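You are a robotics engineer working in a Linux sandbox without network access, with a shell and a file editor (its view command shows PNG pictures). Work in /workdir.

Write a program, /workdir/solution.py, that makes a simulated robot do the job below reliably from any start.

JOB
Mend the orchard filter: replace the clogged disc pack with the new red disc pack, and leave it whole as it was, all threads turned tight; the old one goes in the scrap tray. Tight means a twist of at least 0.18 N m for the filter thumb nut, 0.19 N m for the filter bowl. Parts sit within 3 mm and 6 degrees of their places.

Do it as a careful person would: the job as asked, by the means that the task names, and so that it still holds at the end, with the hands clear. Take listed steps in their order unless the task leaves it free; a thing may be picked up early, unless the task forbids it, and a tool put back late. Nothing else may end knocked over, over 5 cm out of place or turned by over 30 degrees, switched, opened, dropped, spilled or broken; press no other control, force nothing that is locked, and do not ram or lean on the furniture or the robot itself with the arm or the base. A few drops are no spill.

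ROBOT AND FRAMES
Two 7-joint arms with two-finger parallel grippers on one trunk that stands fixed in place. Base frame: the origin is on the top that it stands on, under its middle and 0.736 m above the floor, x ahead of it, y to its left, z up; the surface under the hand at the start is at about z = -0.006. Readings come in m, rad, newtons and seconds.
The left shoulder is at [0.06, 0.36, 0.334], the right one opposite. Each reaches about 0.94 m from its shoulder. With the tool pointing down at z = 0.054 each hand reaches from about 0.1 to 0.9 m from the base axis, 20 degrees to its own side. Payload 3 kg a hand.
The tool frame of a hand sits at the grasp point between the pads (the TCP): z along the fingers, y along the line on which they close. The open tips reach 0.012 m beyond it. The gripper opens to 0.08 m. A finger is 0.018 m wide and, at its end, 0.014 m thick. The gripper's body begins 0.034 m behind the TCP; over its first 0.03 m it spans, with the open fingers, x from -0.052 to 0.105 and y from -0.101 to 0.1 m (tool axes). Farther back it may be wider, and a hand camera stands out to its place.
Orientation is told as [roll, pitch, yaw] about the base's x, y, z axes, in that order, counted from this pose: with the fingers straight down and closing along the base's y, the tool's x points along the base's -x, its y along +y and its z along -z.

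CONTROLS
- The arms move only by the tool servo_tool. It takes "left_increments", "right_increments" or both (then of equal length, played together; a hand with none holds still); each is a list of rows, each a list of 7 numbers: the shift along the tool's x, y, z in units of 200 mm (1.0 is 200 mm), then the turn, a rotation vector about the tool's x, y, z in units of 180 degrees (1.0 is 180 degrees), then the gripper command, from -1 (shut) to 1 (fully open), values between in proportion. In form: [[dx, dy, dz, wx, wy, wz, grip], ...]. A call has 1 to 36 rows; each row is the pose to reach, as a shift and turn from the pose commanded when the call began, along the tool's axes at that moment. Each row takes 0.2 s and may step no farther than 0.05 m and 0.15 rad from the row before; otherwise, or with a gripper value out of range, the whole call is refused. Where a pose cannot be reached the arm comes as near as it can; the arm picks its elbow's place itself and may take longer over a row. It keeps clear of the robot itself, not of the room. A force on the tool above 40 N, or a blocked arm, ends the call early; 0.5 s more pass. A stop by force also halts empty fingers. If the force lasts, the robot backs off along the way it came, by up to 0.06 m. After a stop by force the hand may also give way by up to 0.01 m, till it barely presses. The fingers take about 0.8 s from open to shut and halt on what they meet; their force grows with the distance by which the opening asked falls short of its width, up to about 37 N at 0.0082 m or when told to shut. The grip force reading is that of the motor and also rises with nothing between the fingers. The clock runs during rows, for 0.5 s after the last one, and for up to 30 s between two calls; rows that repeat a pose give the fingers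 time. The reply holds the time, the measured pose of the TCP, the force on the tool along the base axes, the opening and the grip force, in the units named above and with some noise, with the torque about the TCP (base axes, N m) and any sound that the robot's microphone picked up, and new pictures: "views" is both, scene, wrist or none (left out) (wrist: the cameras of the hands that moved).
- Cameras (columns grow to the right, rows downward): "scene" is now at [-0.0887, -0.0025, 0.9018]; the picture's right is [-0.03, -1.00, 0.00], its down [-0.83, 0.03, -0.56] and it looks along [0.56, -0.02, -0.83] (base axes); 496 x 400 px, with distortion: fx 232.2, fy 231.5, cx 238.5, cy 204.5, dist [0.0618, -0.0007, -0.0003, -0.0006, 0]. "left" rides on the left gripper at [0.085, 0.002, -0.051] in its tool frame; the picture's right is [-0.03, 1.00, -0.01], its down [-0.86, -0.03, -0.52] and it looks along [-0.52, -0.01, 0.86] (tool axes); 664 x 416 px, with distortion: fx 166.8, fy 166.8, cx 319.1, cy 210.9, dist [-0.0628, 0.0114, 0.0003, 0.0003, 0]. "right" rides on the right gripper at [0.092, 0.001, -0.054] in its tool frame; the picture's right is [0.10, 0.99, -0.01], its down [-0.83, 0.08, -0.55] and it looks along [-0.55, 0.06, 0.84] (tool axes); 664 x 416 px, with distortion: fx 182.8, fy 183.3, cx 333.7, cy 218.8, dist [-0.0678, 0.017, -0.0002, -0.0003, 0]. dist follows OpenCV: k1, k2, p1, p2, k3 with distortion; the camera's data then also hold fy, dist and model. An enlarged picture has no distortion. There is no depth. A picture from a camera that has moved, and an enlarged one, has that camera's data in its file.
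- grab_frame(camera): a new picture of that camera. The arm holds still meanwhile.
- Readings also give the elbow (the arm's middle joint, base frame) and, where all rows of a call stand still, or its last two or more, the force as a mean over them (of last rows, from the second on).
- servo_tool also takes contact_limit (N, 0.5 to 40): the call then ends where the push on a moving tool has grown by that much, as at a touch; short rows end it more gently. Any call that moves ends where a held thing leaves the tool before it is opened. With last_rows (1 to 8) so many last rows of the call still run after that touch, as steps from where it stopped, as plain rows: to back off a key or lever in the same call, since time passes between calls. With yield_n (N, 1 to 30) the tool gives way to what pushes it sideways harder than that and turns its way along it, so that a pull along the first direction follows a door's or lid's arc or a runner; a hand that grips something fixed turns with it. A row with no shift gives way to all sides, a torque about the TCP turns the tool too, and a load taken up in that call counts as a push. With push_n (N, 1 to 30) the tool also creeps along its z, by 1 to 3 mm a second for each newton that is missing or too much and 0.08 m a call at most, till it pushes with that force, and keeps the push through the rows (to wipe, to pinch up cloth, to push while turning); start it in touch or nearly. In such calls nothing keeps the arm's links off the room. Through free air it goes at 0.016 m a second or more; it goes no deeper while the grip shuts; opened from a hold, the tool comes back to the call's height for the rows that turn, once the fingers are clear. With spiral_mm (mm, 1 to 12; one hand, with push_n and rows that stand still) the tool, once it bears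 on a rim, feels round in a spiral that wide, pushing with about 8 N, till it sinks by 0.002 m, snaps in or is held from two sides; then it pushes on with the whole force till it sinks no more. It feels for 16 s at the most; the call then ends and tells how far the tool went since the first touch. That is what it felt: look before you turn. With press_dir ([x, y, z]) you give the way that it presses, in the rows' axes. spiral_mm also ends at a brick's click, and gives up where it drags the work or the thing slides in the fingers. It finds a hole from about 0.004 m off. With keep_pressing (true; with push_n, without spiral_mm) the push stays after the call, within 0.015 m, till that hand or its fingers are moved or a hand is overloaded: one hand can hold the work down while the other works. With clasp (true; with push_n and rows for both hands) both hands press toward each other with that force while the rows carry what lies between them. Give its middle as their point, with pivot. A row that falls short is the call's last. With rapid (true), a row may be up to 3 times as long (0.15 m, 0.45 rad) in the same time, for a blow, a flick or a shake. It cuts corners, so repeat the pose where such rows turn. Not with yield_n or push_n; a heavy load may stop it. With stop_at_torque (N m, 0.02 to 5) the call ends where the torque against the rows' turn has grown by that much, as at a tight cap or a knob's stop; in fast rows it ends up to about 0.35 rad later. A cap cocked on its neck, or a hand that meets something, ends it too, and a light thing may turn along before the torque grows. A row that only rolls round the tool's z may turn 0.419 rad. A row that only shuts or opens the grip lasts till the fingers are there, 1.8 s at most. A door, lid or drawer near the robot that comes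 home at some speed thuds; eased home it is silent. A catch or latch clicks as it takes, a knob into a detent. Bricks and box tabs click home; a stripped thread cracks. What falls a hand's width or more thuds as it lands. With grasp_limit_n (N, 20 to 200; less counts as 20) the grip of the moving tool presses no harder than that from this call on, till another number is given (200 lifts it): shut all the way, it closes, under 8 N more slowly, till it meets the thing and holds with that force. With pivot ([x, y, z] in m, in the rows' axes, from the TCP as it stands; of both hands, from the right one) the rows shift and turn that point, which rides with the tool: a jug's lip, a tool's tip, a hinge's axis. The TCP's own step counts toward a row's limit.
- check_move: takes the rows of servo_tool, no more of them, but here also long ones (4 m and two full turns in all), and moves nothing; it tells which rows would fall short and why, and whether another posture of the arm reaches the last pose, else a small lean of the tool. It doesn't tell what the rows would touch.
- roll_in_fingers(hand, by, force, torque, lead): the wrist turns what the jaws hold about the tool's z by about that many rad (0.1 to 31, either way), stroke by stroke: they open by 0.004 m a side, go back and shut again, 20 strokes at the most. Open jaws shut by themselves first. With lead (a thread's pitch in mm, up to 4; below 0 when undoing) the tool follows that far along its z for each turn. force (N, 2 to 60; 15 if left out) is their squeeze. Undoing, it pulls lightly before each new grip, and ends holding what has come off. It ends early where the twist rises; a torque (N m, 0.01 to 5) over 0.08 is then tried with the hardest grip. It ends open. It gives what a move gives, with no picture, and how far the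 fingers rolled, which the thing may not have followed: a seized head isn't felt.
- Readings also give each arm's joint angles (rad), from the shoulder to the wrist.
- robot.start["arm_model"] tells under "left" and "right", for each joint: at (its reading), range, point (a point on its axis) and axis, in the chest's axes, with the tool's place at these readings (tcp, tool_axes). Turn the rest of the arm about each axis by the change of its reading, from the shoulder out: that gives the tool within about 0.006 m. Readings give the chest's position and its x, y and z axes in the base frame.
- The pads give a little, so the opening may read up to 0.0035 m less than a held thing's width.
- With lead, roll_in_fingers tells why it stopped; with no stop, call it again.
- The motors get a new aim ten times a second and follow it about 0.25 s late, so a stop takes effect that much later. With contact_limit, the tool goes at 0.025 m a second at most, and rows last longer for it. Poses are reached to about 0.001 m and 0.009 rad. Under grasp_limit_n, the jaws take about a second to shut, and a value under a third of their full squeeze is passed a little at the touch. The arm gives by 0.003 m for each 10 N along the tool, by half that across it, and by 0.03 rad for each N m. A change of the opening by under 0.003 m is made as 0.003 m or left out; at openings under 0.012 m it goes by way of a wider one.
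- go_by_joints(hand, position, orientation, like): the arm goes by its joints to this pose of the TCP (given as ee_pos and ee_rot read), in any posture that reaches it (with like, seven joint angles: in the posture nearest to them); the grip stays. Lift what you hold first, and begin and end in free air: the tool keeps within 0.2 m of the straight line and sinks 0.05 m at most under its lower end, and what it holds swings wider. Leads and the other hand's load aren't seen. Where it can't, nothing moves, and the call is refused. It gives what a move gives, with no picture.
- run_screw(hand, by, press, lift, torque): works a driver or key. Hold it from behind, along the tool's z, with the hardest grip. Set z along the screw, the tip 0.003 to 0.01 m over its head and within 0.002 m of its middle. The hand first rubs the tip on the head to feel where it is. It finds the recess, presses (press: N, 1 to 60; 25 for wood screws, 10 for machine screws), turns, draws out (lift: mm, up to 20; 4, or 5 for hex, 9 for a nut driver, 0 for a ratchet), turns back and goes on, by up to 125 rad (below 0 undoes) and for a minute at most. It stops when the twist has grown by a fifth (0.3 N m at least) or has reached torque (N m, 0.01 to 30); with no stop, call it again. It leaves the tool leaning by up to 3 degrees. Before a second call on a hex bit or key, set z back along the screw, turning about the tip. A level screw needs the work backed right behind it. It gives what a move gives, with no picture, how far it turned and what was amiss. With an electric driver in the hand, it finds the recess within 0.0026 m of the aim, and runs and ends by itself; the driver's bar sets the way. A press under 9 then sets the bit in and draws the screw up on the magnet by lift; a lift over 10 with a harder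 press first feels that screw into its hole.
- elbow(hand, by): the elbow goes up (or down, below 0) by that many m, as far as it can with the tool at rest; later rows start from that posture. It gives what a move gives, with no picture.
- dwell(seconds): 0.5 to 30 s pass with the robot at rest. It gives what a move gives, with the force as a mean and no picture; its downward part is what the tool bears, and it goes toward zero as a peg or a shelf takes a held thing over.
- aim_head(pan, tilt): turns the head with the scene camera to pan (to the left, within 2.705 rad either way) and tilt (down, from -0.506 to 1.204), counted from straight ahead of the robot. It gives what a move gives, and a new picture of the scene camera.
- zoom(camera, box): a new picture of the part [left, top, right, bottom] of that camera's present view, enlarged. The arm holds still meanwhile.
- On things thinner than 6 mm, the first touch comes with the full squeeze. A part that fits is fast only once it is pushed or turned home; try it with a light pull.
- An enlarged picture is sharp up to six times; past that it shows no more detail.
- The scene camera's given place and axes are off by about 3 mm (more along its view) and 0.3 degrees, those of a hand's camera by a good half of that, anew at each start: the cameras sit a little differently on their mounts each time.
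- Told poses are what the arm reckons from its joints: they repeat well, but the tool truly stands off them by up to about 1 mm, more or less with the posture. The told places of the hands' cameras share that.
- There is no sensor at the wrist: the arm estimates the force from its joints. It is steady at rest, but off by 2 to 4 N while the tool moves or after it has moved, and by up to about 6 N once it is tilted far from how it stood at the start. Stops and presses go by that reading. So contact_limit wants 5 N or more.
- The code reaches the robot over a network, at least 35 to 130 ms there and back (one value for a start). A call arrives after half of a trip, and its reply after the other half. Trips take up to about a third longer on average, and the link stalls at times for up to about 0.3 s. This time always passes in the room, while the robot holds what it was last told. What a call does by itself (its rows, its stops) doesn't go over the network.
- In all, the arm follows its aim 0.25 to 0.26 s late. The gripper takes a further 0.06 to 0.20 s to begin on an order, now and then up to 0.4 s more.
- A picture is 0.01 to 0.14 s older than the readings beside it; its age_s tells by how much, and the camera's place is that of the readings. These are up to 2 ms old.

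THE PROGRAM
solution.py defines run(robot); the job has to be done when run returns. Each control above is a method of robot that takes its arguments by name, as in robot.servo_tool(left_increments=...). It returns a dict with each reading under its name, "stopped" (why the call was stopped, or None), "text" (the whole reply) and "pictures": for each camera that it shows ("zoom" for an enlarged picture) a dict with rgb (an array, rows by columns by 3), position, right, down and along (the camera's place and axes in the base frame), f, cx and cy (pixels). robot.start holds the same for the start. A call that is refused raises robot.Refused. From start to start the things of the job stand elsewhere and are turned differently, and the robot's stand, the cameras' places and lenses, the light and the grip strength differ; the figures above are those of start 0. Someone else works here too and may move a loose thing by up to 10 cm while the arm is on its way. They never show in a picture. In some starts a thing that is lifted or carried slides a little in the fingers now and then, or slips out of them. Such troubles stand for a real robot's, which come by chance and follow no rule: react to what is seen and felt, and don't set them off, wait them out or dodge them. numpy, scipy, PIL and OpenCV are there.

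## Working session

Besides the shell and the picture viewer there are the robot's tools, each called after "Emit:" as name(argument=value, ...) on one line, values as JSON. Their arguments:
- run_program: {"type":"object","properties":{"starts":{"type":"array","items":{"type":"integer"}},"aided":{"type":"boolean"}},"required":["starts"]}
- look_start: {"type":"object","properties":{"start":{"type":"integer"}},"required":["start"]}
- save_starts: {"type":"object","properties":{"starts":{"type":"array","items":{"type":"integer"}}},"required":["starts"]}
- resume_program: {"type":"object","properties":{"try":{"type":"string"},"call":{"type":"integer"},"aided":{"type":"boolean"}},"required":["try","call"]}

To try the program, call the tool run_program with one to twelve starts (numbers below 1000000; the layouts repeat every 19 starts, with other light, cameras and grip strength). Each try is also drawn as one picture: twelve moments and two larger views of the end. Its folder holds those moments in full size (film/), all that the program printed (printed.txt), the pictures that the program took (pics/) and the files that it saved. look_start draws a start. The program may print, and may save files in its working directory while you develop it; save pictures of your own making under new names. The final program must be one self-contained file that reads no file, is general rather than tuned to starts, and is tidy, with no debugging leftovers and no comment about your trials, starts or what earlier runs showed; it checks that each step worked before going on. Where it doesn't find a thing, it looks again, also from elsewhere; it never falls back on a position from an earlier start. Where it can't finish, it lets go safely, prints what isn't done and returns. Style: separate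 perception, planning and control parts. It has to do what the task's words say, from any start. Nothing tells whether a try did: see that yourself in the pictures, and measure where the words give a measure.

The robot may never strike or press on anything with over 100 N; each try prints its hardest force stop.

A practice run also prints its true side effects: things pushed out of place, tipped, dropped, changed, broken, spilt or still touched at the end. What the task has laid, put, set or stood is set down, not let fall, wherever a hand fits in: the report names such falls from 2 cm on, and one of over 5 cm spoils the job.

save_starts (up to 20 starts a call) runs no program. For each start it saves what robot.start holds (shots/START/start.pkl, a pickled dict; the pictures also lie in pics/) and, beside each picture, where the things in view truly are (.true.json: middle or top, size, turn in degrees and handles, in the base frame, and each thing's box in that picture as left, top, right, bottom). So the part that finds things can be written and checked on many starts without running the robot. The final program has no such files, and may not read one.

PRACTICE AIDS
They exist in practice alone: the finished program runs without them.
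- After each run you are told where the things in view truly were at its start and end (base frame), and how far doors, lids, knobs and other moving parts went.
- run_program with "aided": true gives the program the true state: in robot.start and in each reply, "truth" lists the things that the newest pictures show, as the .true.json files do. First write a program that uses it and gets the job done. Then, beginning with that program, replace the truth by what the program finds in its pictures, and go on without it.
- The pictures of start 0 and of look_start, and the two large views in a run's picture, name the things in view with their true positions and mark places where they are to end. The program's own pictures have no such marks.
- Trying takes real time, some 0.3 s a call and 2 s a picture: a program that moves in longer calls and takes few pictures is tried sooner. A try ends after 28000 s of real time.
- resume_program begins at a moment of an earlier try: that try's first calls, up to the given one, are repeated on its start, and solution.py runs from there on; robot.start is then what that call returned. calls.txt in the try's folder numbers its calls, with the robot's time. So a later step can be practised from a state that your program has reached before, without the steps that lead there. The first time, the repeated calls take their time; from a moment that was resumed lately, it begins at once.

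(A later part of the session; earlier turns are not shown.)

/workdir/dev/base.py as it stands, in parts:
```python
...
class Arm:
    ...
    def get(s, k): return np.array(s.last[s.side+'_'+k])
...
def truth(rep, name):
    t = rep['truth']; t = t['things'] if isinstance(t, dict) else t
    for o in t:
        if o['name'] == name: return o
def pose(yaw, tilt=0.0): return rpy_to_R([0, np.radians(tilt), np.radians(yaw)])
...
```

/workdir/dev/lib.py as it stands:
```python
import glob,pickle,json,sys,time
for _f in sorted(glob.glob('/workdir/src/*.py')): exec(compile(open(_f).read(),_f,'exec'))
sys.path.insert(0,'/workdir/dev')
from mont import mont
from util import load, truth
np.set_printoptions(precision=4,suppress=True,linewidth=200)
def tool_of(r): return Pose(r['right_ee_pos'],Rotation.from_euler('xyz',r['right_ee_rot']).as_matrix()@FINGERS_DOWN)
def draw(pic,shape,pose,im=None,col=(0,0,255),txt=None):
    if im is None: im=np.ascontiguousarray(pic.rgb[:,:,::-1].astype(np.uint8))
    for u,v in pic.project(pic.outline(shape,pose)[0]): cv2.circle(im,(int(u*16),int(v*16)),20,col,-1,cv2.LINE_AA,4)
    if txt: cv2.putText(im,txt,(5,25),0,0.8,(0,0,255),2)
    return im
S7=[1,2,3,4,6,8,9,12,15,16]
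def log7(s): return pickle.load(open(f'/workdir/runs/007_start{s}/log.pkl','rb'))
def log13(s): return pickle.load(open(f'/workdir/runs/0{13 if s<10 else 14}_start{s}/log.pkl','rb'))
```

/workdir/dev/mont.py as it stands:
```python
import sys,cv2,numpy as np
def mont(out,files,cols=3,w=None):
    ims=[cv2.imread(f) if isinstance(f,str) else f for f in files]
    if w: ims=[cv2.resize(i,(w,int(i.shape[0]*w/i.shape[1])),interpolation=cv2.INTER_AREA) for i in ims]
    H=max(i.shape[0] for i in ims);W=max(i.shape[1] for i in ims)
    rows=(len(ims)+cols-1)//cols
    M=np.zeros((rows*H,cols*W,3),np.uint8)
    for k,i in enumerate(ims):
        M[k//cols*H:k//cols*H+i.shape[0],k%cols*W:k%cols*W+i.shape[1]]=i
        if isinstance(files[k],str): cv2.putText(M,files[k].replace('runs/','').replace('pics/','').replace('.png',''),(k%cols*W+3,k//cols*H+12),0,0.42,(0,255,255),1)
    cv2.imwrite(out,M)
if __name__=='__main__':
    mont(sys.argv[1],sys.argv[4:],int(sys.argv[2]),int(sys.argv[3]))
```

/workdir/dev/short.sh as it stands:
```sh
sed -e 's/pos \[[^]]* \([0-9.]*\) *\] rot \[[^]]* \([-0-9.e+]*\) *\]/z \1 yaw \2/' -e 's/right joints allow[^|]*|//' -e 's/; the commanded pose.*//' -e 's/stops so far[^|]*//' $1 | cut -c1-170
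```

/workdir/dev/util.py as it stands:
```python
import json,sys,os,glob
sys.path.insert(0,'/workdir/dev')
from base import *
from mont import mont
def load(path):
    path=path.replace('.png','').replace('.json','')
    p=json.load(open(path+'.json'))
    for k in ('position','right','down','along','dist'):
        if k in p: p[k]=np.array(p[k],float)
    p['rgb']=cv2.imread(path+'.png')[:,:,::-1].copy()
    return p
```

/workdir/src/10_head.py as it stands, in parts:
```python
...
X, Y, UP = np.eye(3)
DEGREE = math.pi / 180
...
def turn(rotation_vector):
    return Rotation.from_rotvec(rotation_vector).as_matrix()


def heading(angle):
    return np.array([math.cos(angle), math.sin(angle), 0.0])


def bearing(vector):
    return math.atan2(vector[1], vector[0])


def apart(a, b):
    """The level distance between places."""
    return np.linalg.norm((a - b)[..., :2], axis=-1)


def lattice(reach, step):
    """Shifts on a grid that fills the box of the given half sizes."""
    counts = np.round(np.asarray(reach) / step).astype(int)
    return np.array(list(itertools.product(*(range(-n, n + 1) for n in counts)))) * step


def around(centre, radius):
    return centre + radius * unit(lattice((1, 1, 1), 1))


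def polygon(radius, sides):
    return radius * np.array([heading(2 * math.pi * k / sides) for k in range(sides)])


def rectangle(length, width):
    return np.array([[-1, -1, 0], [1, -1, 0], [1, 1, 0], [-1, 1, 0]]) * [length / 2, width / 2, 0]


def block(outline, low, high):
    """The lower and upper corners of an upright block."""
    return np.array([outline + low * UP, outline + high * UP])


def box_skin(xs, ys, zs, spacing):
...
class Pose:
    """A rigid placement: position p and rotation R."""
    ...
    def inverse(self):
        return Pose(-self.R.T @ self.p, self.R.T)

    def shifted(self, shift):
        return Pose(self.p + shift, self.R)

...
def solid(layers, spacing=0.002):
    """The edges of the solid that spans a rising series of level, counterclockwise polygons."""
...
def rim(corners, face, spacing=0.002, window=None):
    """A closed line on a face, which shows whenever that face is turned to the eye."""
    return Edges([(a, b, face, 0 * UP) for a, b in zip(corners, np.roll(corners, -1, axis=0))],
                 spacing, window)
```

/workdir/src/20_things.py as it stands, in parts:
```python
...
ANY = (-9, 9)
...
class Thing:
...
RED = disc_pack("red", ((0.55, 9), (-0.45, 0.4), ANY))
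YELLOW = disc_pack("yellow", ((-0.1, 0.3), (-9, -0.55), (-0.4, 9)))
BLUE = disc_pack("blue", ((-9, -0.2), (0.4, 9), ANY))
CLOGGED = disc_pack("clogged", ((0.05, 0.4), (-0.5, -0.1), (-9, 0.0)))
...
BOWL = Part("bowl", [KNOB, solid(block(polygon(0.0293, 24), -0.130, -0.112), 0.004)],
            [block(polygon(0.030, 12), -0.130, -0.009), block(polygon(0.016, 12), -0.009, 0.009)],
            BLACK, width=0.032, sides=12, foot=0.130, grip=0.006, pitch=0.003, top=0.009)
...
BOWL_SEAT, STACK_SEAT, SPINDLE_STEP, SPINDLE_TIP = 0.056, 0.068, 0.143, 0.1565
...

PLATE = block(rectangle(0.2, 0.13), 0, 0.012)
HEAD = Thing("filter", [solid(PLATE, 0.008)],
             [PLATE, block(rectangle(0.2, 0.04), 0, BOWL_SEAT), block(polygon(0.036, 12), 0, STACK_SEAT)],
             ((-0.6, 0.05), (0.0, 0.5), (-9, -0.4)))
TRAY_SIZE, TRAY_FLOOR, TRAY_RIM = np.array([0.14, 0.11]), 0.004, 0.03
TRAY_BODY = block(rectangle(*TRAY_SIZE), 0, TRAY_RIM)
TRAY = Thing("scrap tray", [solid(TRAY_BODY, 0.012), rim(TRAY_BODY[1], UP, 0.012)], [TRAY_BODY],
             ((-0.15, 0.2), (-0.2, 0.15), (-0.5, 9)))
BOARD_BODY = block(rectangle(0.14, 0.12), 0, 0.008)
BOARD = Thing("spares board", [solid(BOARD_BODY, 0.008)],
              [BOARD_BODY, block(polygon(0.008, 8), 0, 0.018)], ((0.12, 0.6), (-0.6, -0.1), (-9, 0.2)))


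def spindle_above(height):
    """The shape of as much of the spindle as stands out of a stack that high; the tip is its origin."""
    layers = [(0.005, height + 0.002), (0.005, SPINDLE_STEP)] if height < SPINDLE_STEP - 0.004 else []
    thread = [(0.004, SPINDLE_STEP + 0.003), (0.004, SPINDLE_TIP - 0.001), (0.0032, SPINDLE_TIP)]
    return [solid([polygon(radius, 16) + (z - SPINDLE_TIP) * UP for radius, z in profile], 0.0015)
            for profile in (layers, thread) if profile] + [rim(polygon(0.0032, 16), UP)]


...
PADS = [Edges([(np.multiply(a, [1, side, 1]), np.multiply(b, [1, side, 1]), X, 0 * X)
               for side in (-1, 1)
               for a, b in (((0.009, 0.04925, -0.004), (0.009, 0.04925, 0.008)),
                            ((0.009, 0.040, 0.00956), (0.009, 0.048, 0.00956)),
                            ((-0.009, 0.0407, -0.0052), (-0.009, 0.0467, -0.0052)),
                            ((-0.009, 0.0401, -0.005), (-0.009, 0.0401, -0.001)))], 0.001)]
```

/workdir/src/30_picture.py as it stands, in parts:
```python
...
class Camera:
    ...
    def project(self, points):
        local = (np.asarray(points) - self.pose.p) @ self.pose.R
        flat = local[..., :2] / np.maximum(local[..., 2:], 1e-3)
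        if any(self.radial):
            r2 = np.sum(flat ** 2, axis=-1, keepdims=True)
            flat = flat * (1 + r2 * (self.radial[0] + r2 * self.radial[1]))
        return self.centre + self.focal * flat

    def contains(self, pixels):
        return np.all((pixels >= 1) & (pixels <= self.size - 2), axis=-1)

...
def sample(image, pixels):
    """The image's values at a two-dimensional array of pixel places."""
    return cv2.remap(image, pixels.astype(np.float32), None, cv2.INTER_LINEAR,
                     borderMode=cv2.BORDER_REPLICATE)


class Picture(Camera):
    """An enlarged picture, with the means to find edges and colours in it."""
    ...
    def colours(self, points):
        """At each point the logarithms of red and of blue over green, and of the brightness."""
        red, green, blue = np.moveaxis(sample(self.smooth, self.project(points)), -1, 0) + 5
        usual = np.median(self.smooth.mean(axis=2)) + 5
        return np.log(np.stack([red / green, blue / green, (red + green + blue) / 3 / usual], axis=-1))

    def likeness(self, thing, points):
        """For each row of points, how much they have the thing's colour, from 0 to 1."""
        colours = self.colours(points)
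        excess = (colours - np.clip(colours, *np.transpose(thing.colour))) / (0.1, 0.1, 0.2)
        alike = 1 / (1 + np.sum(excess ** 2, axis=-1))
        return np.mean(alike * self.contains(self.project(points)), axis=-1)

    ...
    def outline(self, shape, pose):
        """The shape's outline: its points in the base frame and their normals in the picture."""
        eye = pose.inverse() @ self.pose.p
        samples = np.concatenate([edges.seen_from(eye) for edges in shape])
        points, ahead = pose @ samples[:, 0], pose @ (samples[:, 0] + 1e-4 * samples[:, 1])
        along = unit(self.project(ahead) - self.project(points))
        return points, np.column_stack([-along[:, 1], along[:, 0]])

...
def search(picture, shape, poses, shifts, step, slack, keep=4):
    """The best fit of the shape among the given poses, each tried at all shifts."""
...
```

View /workdir/my/a.png

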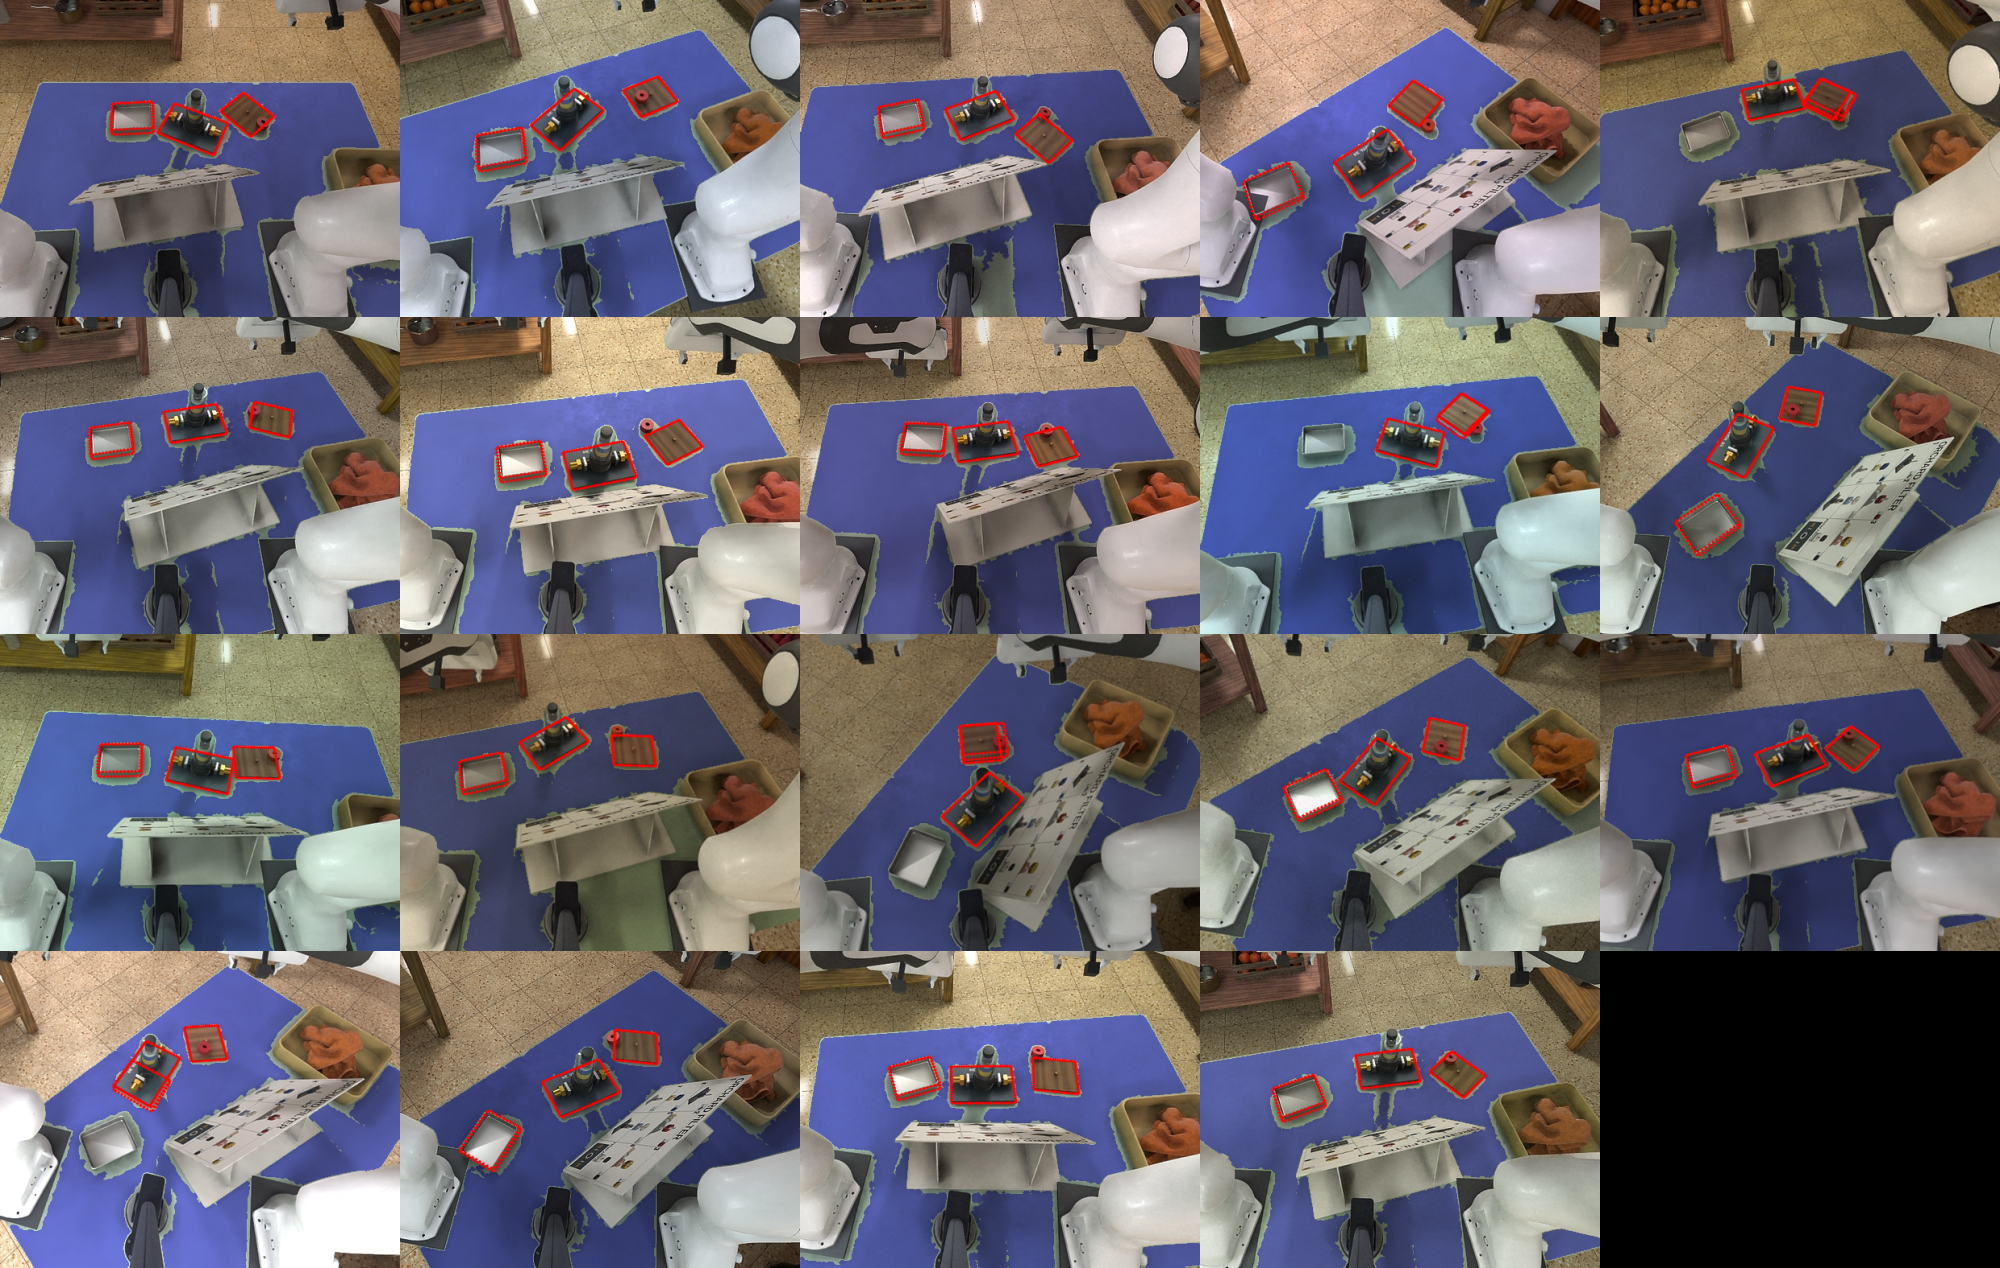

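```bash
cd /workdir/dev && cat > t3.py <<'E'
from lib import *
ims=[]
for s in (1,3,4,8,12,15):
    L=log7(s); T=truth(L['start'],'filter scrap'); P=Pose(np.array(T['top'])-0.004*UP,turn(UP*T['yaw']*DEGREE))
    p=min((Picture(L[f'tile{k}']['pictures']['zoom']) for k in range(4)),key=lambda p:np.abs(p.project(P.p)/p.size-.5).max())
    sh=[rim(rectangle(.138,.108)+.03*UP,UP,0.012)]
    f=search(p,sh,[P],lattice([.012,.012,0],.002),.002,(.01,.01,0,0,0,.1)); print(s,f.support,(f.pose.p-P.p)*1000)
    im=np.ascontiguousarray(p.rgb[:,:,::-1].astype(np.uint8))
    u,v=p.project(P.p).astype(int); im=cv2.resize(cv2.getRectSubPix(im,(181,161),(float(u),float(v))),None,fx=3,fy=3,interpolation=cv2.INTER_CUBIC)
    for a,b in p.project(p.outline(TRAY.shape,f.pose)[0]): cv2.circle(im,(int((a-u+90)*3+1),int((b-v+80)*3+1)),1,(0,0,255),-1)
    ims.append(im)
mont('/workdir/my/a.png',ims,3)
for s in range(19):
    L=log13(s); p=Picture(L['survey']['pictures']['zoom']); row=[]
    for n,r in (('filter head',.055),('filter scrap',.035),('filter spares board',.045),('red disc pack',.013)):
        T=truth(L['survey'],n) or truth(L['start'],n) or truth(L['high'],n)
        row+=list(np.median(p.colours((T.get('centre',T.get('top'))*np.array([1,1,n[0]=='r'])+polygon(r,16))[None])[0],0))
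    print(s,np.round(row,2))
E
python3 t3.py
```

```text
1 0.9038949423957341 [ 4.276   2.7187 -0.    ]
3 0.7814751310352499 [-3.6069  9.068  -0.    ]
4 0.839731216803192 [-1.0889  4.5277 -0.    ]
8 0.589778416769467 [-11.0887  -3.315    0.    ]
12 0.7836192038976134 [ -8.2103 -12.0587  -0.    ]
15 0.7593886158785461 [-9.7466 -9.155  -0.    ]
0 [-0.03  0.01 -0.8   0.06 -0.04  0.07  0.34 -0.34 -0.56  0.65 -0.16 -0.51]
1 [-0.12  0.08 -0.85 -0.04  0.04 -0.1   0.21 -0.19 -0.55  0.88 -0.08 -0.76]
2 [ 0.    0.04 -0.67  0.05 -0.01  0.1   0.26 -0.22 -0.42  1.07  0.03 -0.56]
3 [-0.06  0.11 -0.74  0.07  0.03 -0.26  0.38 -0.27 -0.47  1.02 -0.3  -0.52]
4 [ 0.   -0.04 -0.73  0.07 -0.11  0.06  0.29 -0.26 -0.51  0.95 -0.47 -0.79]
5 [-0.1  -0.01 -0.86 -0.01 -0.03  0.08  0.2  -0.35 -0.5   0.92  0.14 -0.7 ]
6 [-0.02 -0.02 -0.86  0.03 -0.06  0.19  0.24 -0.28 -0.63  0.75  0.04 -0.8 ]
7 [-0.03  0.05 -0.89  0.07 -0.03  0.23  0.36 -0.35 -0.42  0.73 -0.08 -0.22]
8 [-0.2   0.05 -0.75 -0.11 -0.01  0.04  0.12 -0.23 -0.26  0.99  0.1  -0.52]
9 [-0.1  -0.01 -0.51 -0.01 -0.09 -0.12  0.22 -0.35 -0.47  1.1   0.01 -0.47]
10 [-0.18 -0.03 -0.66 -0.09 -0.08 -0.07  0.17 -0.26 -0.5   0.62 -0.2  -0.61]
11 [ 0.01 -0.1  -0.68  0.06 -0.14  0.07  0.35 -0.36 -0.33  1.   -0.4  -0.41]
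12 [-0.1   0.06 -0.87  0.01 -0.04  0.36  0.27 -0.23 -0.47  1.09  0.05 -0.59]
13 [-0.08 -0.02 -0.61 -0.01 -0.02  0.65  0.27 -0.3  -0.38  1.   -0.07 -0.64]
14 [-0.06  0.03 -0.62  0.02 -0.03  0.18  0.21 -0.31 -0.43  0.77 -0.24 -0.62]
15 [-0.11  0.08 -0.61  0.02 -0.   -0.1   0.31 -0.21 -0.54  1.1   0.14 -0.6 ]
16 [-0.11  0.11 -0.72 -0.01 -0.01  0.45  0.2  -0.28 -0.39  0.83 -0.06 -0.47]
17 [-0.1   0.02 -0.93  0.01 -0.05  0.23  0.25 -0.33 -0.53  0.99  0.01 -0.45]
18 [-0.04 -0.01 -0.8   0.01 -0.08 -0.    0.19 -0.44 -0.54  0.63 -0.17 -0.37]
```

View /workdir/my/a.png

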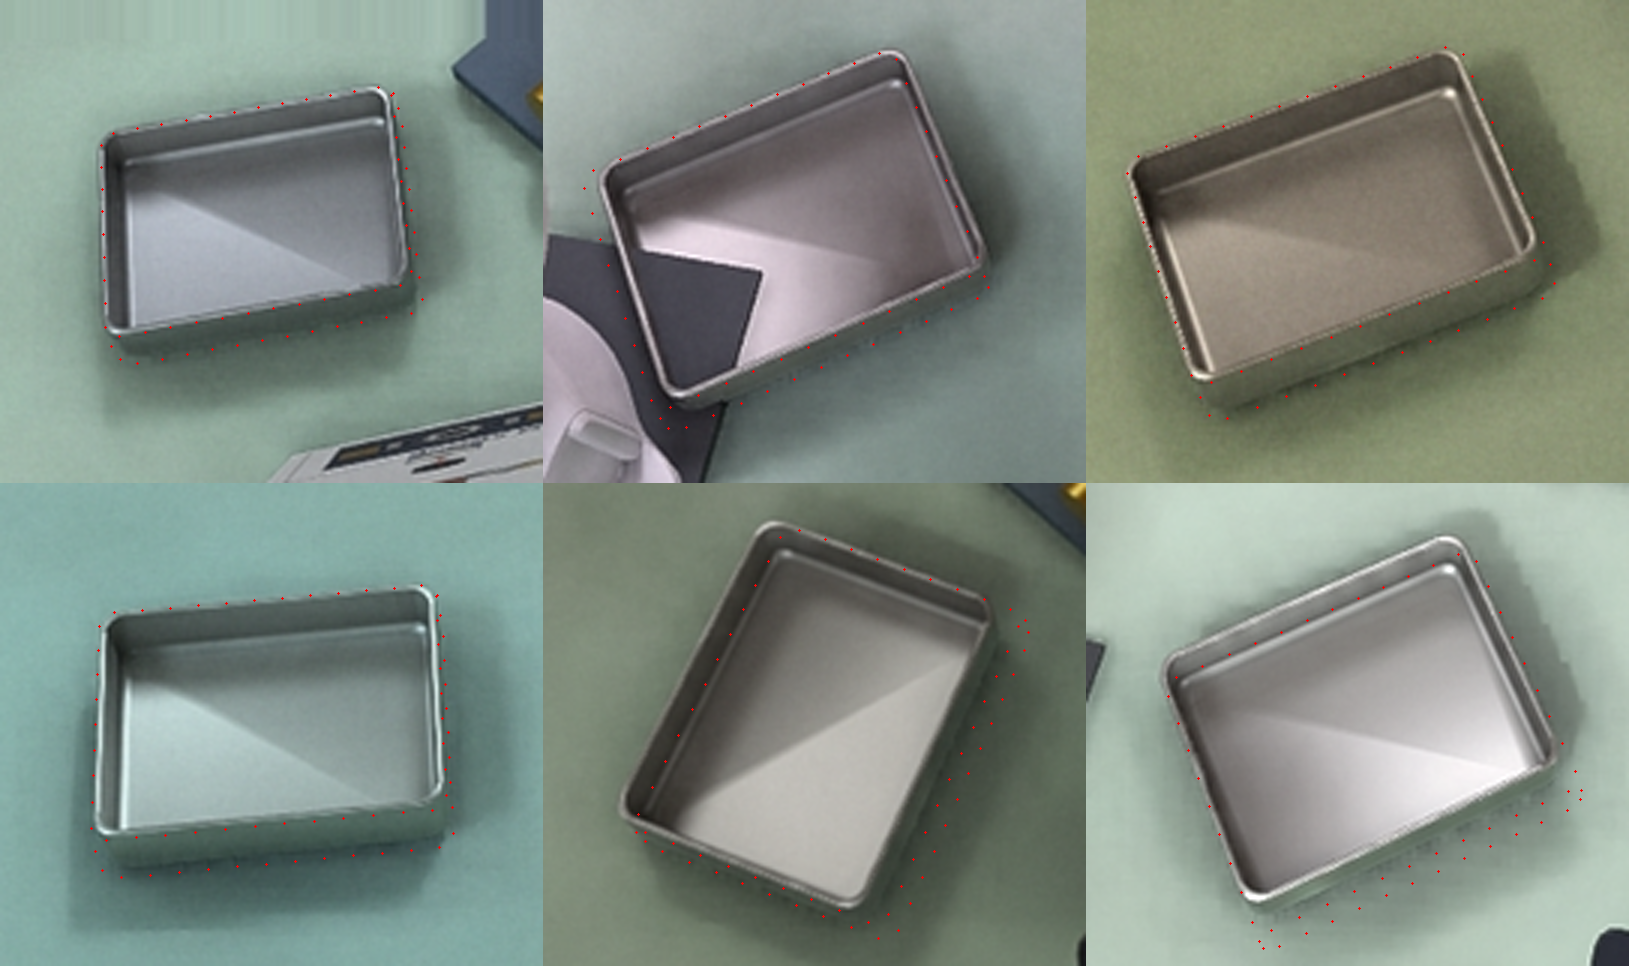

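```bash
cd /workdir && sh dev/short.sh runs/011_start0/printed.txt | grep -v truth | cut -c1-140 | head -16; grep truth runs/011_start0/printed.txt | cut -c1-150; sh dev/short.sh runs/010_start0/printed.txt | tail -12; sh dev/short.sh runs/009_start0/printed.txt | tail -5
```

```text
[623.6] shut z 0.1506 yaw 2.177 F [-2.8 -6.9  2.1] T [ 0.87 -0.49 -0.19] w 0.0282 gf 37.1 stop None
[624.7] roll 0.1 j7 -0.744 z 0.1505 yaw 2.129 F [-0.8 -2.7  2.5] T [ 0.08 -0.2   0.14] w 0.0281 gf 37.7 stop None
[625.7] roll 0.1 j7 -0.688 z 0.1505 yaw  F [ 0.4 -2.4  1.9] T [ 0.17 -0.15  0.32] w 0.0281 gf 36.9 stop None
[626.6] roll 0.1 j7 -0.632 z 0.1505 yaw 2.012 F [ 0.4 -4.1  1.5] T [0.37 0.08 0.5 ] w 0.0281 gf 36.7 stop None
[627.7] roll 0.1 j7 -0.572 z 0.1504 yaw 1.955 F [ 0.1 -4.   1. ] T [0.37 0.01 0.32] w 0.0281 gf 37.2 stop None
[628.6] roll 0.1 j7 -0.517 z 0.1504 yaw 1.899 F [-0.6 -4.3  2.8] T [ 0.38 -0.11  0.53] w 0.0281 gf 37.1 stop None
[629.6] roll 0.1 j7 -0.454 z 0.1503 yaw 1.836 F [-0.8 -1.7  1.3] T [ 0.12 -0.36  0.35] w 0.0282 gf 37.1 stop None
[630.6] roll 0.1 j7 -0.398 z 0.1503 yaw 1.779 F [-0.2 -1.9  1.8] T [ 0.16 -0.34  0.48] w 0.0282 gf 37.0 stop None
[631.6] roll 0.1 j7 -0.339 z 0.1504 yaw 1.716 F [0.3 0.5 2. ] T [ 0.03 -0.07  0.34] w 0.0286 gf 37.4 stop None
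[632.5] roll 0.1 j7 -0.264 z 0.1503 yaw 1.642 F [-1.  -1.7  2. ] T [ 0.25 -0.14  0.06] w 0.0286 gf 37.4 stop None
[634.0] open z 0.1503 yaw 1.639 F [-2.  -1.3  1.9] T [ 0.02 -0.23  0.  ] w 0.0554 gf 0.1 stop None
[643.7] bowl z  yaw 0.005 F [-0.6 -2.9  3. ] T [ 0.33 -0.21 -0.22] w 0.0311 gf 36.9 stop None
[650.5] roll -2.7 j7 -2.88 z 0.3139 yaw -2.006 F [-1.3 -0.9  0.6] T [ 0.05 -0.27 -0.22] w 0.0311 gf 36.9 stop None
[657.6] down z 0.1942 yaw -2. F [-4.7 -6.1  0. ] T [ 0.22 -0.18 -0.08] w 0.0309 gf 36.4 stop stopped in row 32 (right hand): the force on th
[660.8] roll 5.0 j7 1.951 z 0.1919 yaw -0.717 F [ 2.9 -5.3  0.1] T [ 0.35 -0.44 -0.12] w 0.0309 gf 36.7 stop None
[665.6] roll -5.0 j7 -2.896 z 0.1924 yaw -1.995 F [-0.7 -3.   1.3] T [ 0.29 -0.11 -0.02] w 0.044 gf 0.0 stop None
    truth [('filter head', [0.483, -0.098, 0.073], 63.0, 0), ('filter thumb nut', [0.483, -0.098, 0.146], 158.0, 0)]
    truth [('filter head', [0.483, -0.098, 0.073], 63.0, 0), ('filter thumb nut', [0.483, -0.098, 0.146], 152.0, 0)]
    truth [('filter head', [0.483, -0.098, 0.073], 63.0, 0), ('filter thumb nut', [0.483, -0.098, 0.146], 144.0, 0)]
    truth [('filter head', [0.483, -0.098, 0.073], 63.0, 0), ('filter thumb nut', [0.483, -0.098, 0.146], 136.0, 0)]
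    truth [('filter head', [0.483, -0.098, 0.073], 63.0, 0), ('filter bowl', [0.483, -0.097, 0.129], 174.0, 0)]
    truth [('filter head', [0.483, -0.098, 0.073], 63.0, 0), ('filter bowl', [0.483, -0.097, 0.127], -112.0, 0)]
    truth [('filter head', [0.483, -0.098, 0.073], 63.0, 0), ('filter bowl', [0.483, -0.098, 0.124], -38.0, 0)]
    truth [('filter head', [0.483, -0.098, 0.073], 63.0, 0), ('filter bowl', [0.483, -0.098, 0.122], 35.0, 0)]
    truth [('filter head', [0.483, -0.098, 0.073], 63.0, 0), ('filter bowl', [0.483, -0.098, 0.12], -173.0, 0)]
    truth [('filter head', [0.483, -0.098, 0.073], 63.0, 0), ('filter bowl', [0.483, -0.098, 0.12], -139.0, 0)]
    truth [('filter head', [0.483, -0.098, 0.073], 63.0, 0), ('filter bowl', [0.483, -0.098, 0.12], -149.0, 0)]
    truth [('filter head', [0.483, -0.098, 0.073], 63.0, 0), ('filter bowl', [0.483, -0.098, 0.12], -160.0, 0)]
    truth [('filter head', [0.483, -0.098, 0.073], 63.0, 0), ('filter bowl', [0.483, -0.098, 0.12], -169.0, 0)]
    truth [('filter head', [0.483, -0.098, 0.073], 63.0, 0), ('filter bowl', [0.483, -0.098, 0.12], -180.0, 0)]
    truth [('filter head', [0.483, -0.098, 0.073], 63.0, 0), ('filter bowl', [0.483, -0.098, 0.12], 173.0, 0)]
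    truth [('filter head', [0.483, -0.098, 0.073], 63.0, 0), ('filter bowl', [0.483, -0.098, 0.12], 173.0, 0)]
Traceback (most recent call last):
  File "solution.py", line 114, in run
    zoom_pts(robot,'right',handcam(robot,a),cube([0.531,-0.481,0.07],0.09))
                           ~~~~~~~^^^^^^^^^
  File "solution.py", line 74, in handcam
    p=s['pictures']['right']; R=rpy_to_R(s['right_ee_rot'])
                                         ~^^^^^^^^^^^^^^^^
KeyError: 'right_ee_rot'
[531.9] roll 5.0 j7 1.515 z 0.1571 yaw -0.841 F [ 0.7 -1.4  3.4] T [ 0.18  0.08 -0.24] w 0.0281 gf 37.2 stop None
    truth [('filter thumb nut', [0.483, -0.098, 0.151], 26.0, 0)]
[536.1] roll -5.0 j7 -3.051 z 0.1562 yaw  F [-0.7 -2.7  0.8] T [ 0.14 -0.12 -0.16] w 0.0401 gf 0.1 stop None
[537.3] shut z 0.1562 yaw -2.121 F [-0.7 -2.7  0.7] T [ 0.26 -0.22 -0.23] w 0.0282 gf 36.5 stop None
wall 76.63568997383118
```

```bash
cd /workdir && python3 - <<'E'
s=open('src/10_head.py').read()
s=s.replace('''def rectangle(length, width):
    return np.array([[-1, -1, 0], [1, -1, 0], [1, 1, 0], [-1, 1, 0]]) * [length / 2, width / 2, 0]
''','''def rectangle(length, width):
    return np.array([[1, 1, 0], [-1, 1, 0], [-1, -1, 0], [1, -1, 0]]) * [length / 2, width / 2, 0]


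def rounded(length, width, radius):
    centres = rectangle(length - 2 * radius, width - 2 * radius)
    return np.array([centre + radius * heading((2 * k + step) * math.pi / 4)
                     for k, centre in enumerate(centres) for step in range(3)])
''')
open('src/10_head.py','w').write(s)
s=open('src/20_things.py').read()
a=s.index('PLATE = '); b=s.index('def spindle_above')
s=s[:a]+'''PLATE = block(rectangle(0.2, 0.13), 0, 0.012)
HEAD = Thing("filter", [solid(PLATE, 0.008)],
             [PLATE, block(rectangle(0.2, 0.04), 0, BOWL_SEAT), block(polygon(0.036, 12), 0, 0.066)],
             ((-0.4, 0.05), (-0.1, 0.4), (-9, -0.45)))
SPINDLE = Thing("spindle", [], [block(polygon(0.008, 8), 0, SPINDLE_TIP)], (ANY, ANY, ANY))
TRAY_FLOOR, TRAY_RIM = 0.004, 0.03
TRAY_BODY = np.array([rounded(0.135, 0.105, 0.007), rounded(0.14, 0.11, 0.009) + TRAY_RIM * UP])
TRAY = Thing("scrap tray", [solid(TRAY_BODY, 0.01), rim(TRAY_BODY[1], UP, 0.02)], [TRAY_BODY],
             ((-0.12, 0.1), (-0.15, 0.08), (-0.35, 9)))
BOARD_BODY = block(rectangle(0.14, 0.12), 0, 0.008)
BOARD = Thing("spares board", [solid(BOARD_BODY, 0.008)],
              [BOARD_BODY, block(polygon(0.008, 8), 0, 0.018)], ((0.12, 0.6), (-0.6, -0.18), (-9, 0.0)))


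'''+s[b:]
open('src/20_things.py','w').write(s)
s=open('src/30_picture.py').read()
s=s.replace('''"""For each row of points, how much they have the thing's colour, from 0 to 1."""''','''"""For a two-dimensional array of points, how much each has the thing's colour (0 to 1)."""''')
s=s.replace('''        alike = 1 / (1 + np.sum(excess ** 2, axis=-1))
        return np.mean(alike * self.contains(self.project(points)), axis=-1)''','''        return self.contains(self.project(points)) / (1 + np.sum(excess ** 2, axis=-1))''')
open('src/30_picture.py','w').write(s)
E
cat > src/35_find.py <<'E'
CELL = 0.005
GRID = np.dstack(np.meshgrid(np.arange(0, 0.95, CELL), np.arange(-0.7, 0.5, CELL), 0, indexing="ij"))
TALLEST = 0.28      # of the things on the table that are no part of the job


def cells_of(points):
    """The rows and the columns of the grid under the points."""
    cells = np.rint((points[..., :2] - GRID[0, 0, :2]) / CELL).astype(int)
    return tuple(np.moveaxis(np.clip(cells, 0, np.array(GRID.shape[:2]) - 1), -1, 0))


def filled(size, corners):
    """A mask of the convex hull of the corners, which are given as column and row."""
    hull = cv2.convexHull(np.rint(corners).astype(np.int32).reshape(-1, 2))
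    return cv2.fillConvexPoly(np.zeros(size, np.uint8), hull, 1) > 0


def depth_in(mask):
    """For each cell of the grid, how far it lies inside the mask."""
    return ndimage.distance_transform_edt(mask) * CELL


class Overview:
    """What one picture of the whole table tells."""

    def __init__(self, picture, table):
        self.picture = picture
        self.ground = GRID + table * UP
        self.explained = self._bare_pixels()
        self.bare = self._on_grid(self.explained)
        self.on_table = depth_in(filled(self.bare.shape, np.argwhere(self.bare)[:, ::-1])) > 0.015

    def _bare_pixels(self):
        """The wide, even patches that have the hue which prevails in front of the robot."""
        tone = np.log(self.picture.smooth + 5)
        hue = tone - tone.mean(axis=2, keepdims=True)
        slope = np.linalg.norm(np.gradient(tone, axis=(0, 1)), axis=(0, 3))
        front = filled(slope.shape, self.picture.project(rectangle(0.3, 0.8) + 0.45 * X))
        off = np.linalg.norm(hue - np.median(hue[front & (slope < 0.03)], axis=0), axis=2)
        even = ndimage.binary_opening(((slope < 0.04) & (off < 0.05)) | ((slope < 0.1) & (off < 0.035)))
        labels, count = ndimage.label(even)
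        patches = np.arange(1, count + 1)
        good = ((ndimage.sum(even, labels, patches) > 150)
                & (np.array(ndimage.median(off, labels, patches)) < 0.033))
        return ndimage.binary_dilation(np.isin(labels, patches[good]))

    def _on_grid(self, mask, height=0.0):
        pixels = self.picture.project(self.ground + height * UP)
        return (sample(mask.astype(np.float32), pixels) > 0.5) & self.picture.contains(pixels)

    def _unexplained(self):
        return self.on_table & ~self._on_grid(self.explained)

    def explain(self, thing, pose):
        """Marks the pixels that a known thing accounts for."""
        for corners in thing.bulk:
            widened = around(pose @ corners.reshape(-1, 1, 3), 0.012)
            self.explained |= filled(self.explained.shape, self.picture.project(widened))

    def find_flat(self, thing):
        """The pose of a wide, four-cornered thing that stands on the table, or None."""
        top = thing.bulk[0][1]
        alike = ndimage.uniform_filter(self.picture.likeness(thing, self.ground + top.mean(axis=0)), 19)
        places = self.ground[(depth_in(self._unexplained()) > 0.65 * top[:, 1].max()) & (alike > 0.45)]
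        if not len(places):
            return None
        poses = [Pose(R=turn(angle * UP)) for angle in np.arange(0, 180, 5) * DEGREE]
        fit = search(self.picture, thing.shape, poses, places, CELL, (0.01, 0.01, 0, 0, 0, 0.1), keep=2)
        return fit.pose if fit.support > 0.5 else None

    def spots_like(self, part, count=3):
        """The likeliest places of a loose part, going by its colour and size."""
        raised = self.ground + part.foot * UP
        alike = self.picture.likeness(part, raised) * ~self._on_grid(self._bare_pixels(), part.foot)
        near, wide = (ndimage.gaussian_filter(alike, k * part.width / CELL) for k in (0.22, 0.7))
        score = (near - wide) * (depth_in(depth_in(self._unexplained()) < 0.04) > 0.045) * self.on_table
        spots = []
        while len(spots) < count and score.max() > 0.2:
            spots.append(raised[np.unravel_index(np.argmax(score), score.shape)])
            score[apart(raised, spots[-1]) < 0.04] = 0
        return spots

    def clutter(self):
        """For each cell, the greatest height that an unknown thing there can have."""
        explained = ndimage.binary_closing(self.explained, iterations=3) | self.explained
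        heights = np.full(self.bare.shape, TALLEST)
        for height in np.linspace(TALLEST, 0, 57):
            heights[self._on_grid(explained, height)] = height
        return heights * self.on_table


def spins(part, pose):
    """The pose in as many turns about its axis as the part's flats call for."""
    count = 4 if part.sides < 20 else 1
    return [pose @ Pose(R=turn(2 * math.pi * k / count / part.sides * UP)) for k in range(count)]


def has_colour(picture, part, pose):
    face = polygon(0.35 * part.width, 16) + part.top * np.sign(pose.axis @ (picture.pose.p - pose.p)) * UP
    return picture.likeness(part, pose @ face[None]).mean() > 0.15


def find_upright(picture, part, guess, reach):
    """The pose of a part that stands upright within reach of the guess, or None."""
    step = reach / 6
    fit = search(picture, part.shape, spins(part, Pose(guess)), lattice([reach] * 3, step), step,
                 (0.01, 0.01, 0.01, 0, 0, 0.3), keep=6)
    return fit.pose if fit.support > 0.5 and has_colour(picture, part, fit.pose) else None


def find_loose(picture, part, guess):
    """The pose of a part that stands, leans or lies near the guess, or None."""
    leans = [(0, 0), *((lean, way) for lean in (15, 30) for way in range(0, 360, 45)),
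             *((90, way) for way in range(0, 360, 20))]
    poses = [Pose(guess, turn(lean * DEGREE * heading(way * DEGREE))) for lean, way in leans]
    poses = [spun for pose in poses for spun in spins(part, pose)[::2]
             if pose.axis @ (picture.pose.p - guess) > 0]
    fit = search(picture, part.shape, poses, lattice((0.021, 0.021, 0.012), 0.003) + 0.006 * UP, 0.003,
                 (0.01, 0.01, 0.01, 0.3, 0.3, 0.3), keep=10)
    return fit.pose if fit.support > 0.55 and has_colour(picture, part, fit.pose) else None


def find_held(picture, part, tool, hold):
    """The pose of a held part in the tool's frame, or None. It may have slid and turned since hold."""
    expected = Pose(hold.p * [1, 0, 1], hold.R)
    for reach, step, tilts in ((0.002, 0.001, [0]), (0.014, 0.001, range(-60, 61, 4))):
        poses = [tool @ Pose(expected.p, turn(tilt * DEGREE * Y) @ expected.R) for tilt in tilts]
        fit = search(picture, part.shape, poses, lattice((reach, 0, reach), step) @ tool.R.T, step,
                     (0.005, 0.0005, 0.005, 0.003, 0.1, 0.1), keep=6)
        if fit.support > 0.6:
            break
    return tool.inverse() @ fit.pose if fit.support > 0.45 else None


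def find_spindle(picture, guess, stack_height):
    """The place of the spindle's tip near the guess, or None."""
    fit = search(picture, spindle_above(stack_height), [Pose(guess)], lattice((0.01, 0.01, 0), 0.0005),
                 0.0005, (0.005, 0.005, 0, 0, 0, 0))
    return fit.pose.p if fit.support > 0.5 else None


def find_pads(picture, tool):
    """The pose at which the hand camera sees the open pads, in the tool's frame, or None."""
    fit = search(picture, PADS, [tool], lattice([0.005] * 3, 0.001), 0.001, [0.003] * 3 + [0.004] * 3)
    return tool.inverse() @ fit.pose if fit.support > 0.8 else None


def read_packs(picture, head):
    """The disc packs on the spindle, from the lowest up, by the colours of their near sides."""
    facing = bearing(picture.pose.p - head.p)
    side = np.array([heading(facing + angle) for angle in np.linspace(-0.6, 0.6, 9)]) * RED.width / 2
    points = head.p + side + (STACK_SEAT + RED.foot * np.array([1, 3, 5]))[:, None, None] * UP
    alike = {pack: picture.likeness(pack, points).mean(axis=1) for pack in (CLOGGED, YELLOW, BLUE)}
    return max(itertools.permutations(alike),
               key=lambda order: sum(alike[pack][level] for level, pack in enumerate(order)))


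E
cd dev && cat > t2.py <<'E'
from lib import *
ims=[]
_s=search; SUP=[]
import lib
def search2(*a,**k):
    f=_s(*a,**k); SUP.append(f.support); return f
lib.search=search2
for s in range(19):
    L=log13(s); p=Picture(L['survey2']['pictures']['zoom'])
    t=time.time()
    o=Overview(p,-0.005)
    row=[]
    for th,n in ((HEAD,'filter head'),(BOARD,'filter spares board'),(TRAY,'filter scrap')):
        f=o.find_flat(th); T=truth(L['survey'],n) or truth(L['start'],n) or truth(L['high'],n)
        o.explain(th,f)
        if th is HEAD: o.explain(BOWL,f.shifted(.187*UP))
        row+=[*((f.p-T.get('centre',T.get('top')))[:2]*1000),(np.degrees(bearing(f.R[:,0]))-T['yaw']+90)%180-90,SUP[-1]*100]
    sp=o.spots_like(RED); row+=[*(sp[0]-truth(L['start'],'red disc pack')['centre'])[:2]*1000,len(sp)]; o.explain(RED,Pose(sp[0]))
    c=o.clutter()
    print(s,np.round(row).astype(int),round(time.time()-t,1))
    im=sample(p.rgb,p.project(o.ground))[:,:,::-1].astype(np.uint8)
    col=cv2.applyColorMap((c/TALLEST*255).astype(np.uint8),cv2.COLORMAP_JET); im[c>0]=col[c>0]//2+im[c>0]//2
    ims.append(np.ascontiguousarray(im[::-1,::-1]))
mont('/workdir/my/a.png',ims,5,360)
E
python3 t2.py
```

```text
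0 [-2  0  0 94 -2  1  1 89 -7 -2 -1 72  7 -2  1] 1.7
1 [10  4  0 76 11  3  0 97  7  4  1 77 15  2  1] 1.6
2 [ 4  4  0 89  2  4  0 88  2  3 -1 77  9  2  1] 1.6
3 [-1  7  1 88  3  8  0 74 -4  4  0 65 -1  7  1] 1.2
4 [ 1  8  0 92 -1  8  0 89 -3  3 -1 65 14  0  1] 1.8
5 [12  0  0 79 12 -2  0 94  7  0  0 74 23 -7  1] 1.4
6 [ 5 -3  0 82  5 -5  0 90  0  0  1 69  8 -3  1] 1.9
7 [ -9  -7  -1  94 -12  -5   0  94 -12  -7  -2  62  -5 -12   1] 1.8
8 [-10  -1   0  93 -12   0   0  88 -14  -4  -1  66  -9   1   1] 1.7
9 [ 3  4  0 87  4  2  0 88 -4  2  1 63  3  2  2] 1.4
10 [ 5 -2  0 92  4 -3  0 90  3 -3  0 72  5 -2  1] 1.6
11 [ 1 -6  1 88  1 -5  1 92 -4 -9 -1 67 14 -8  1] 1.9
12 [ 1 -4  0 79  3 -4  0 85 -4 -3  0 53 13 -4  1] 1.3
13 [ 9  2  2 76 10 -2  1 89  3  3  1 64  9  1  2] 1.2
14 [ 5  1  1 68  2  0  0 78  2 -2 -2 62  9 -5  1] 1.3
15 [ 0 -1  0 89 -1  0  0 97 -8  3  1 61 -4  0  2] 1.4
16 [ 4  2  0 90  5  2  1 92  3 -2  0 67 11 -1  1] 1.4
17 [-5 -1 -1 84 -7 -1  0 97 -8 -5 -1 63 -2 -1  1] 1.9
18 [ 0  6  1 92  0  6  0 88 -6  6  0 73  4  4  1] 1.5
```

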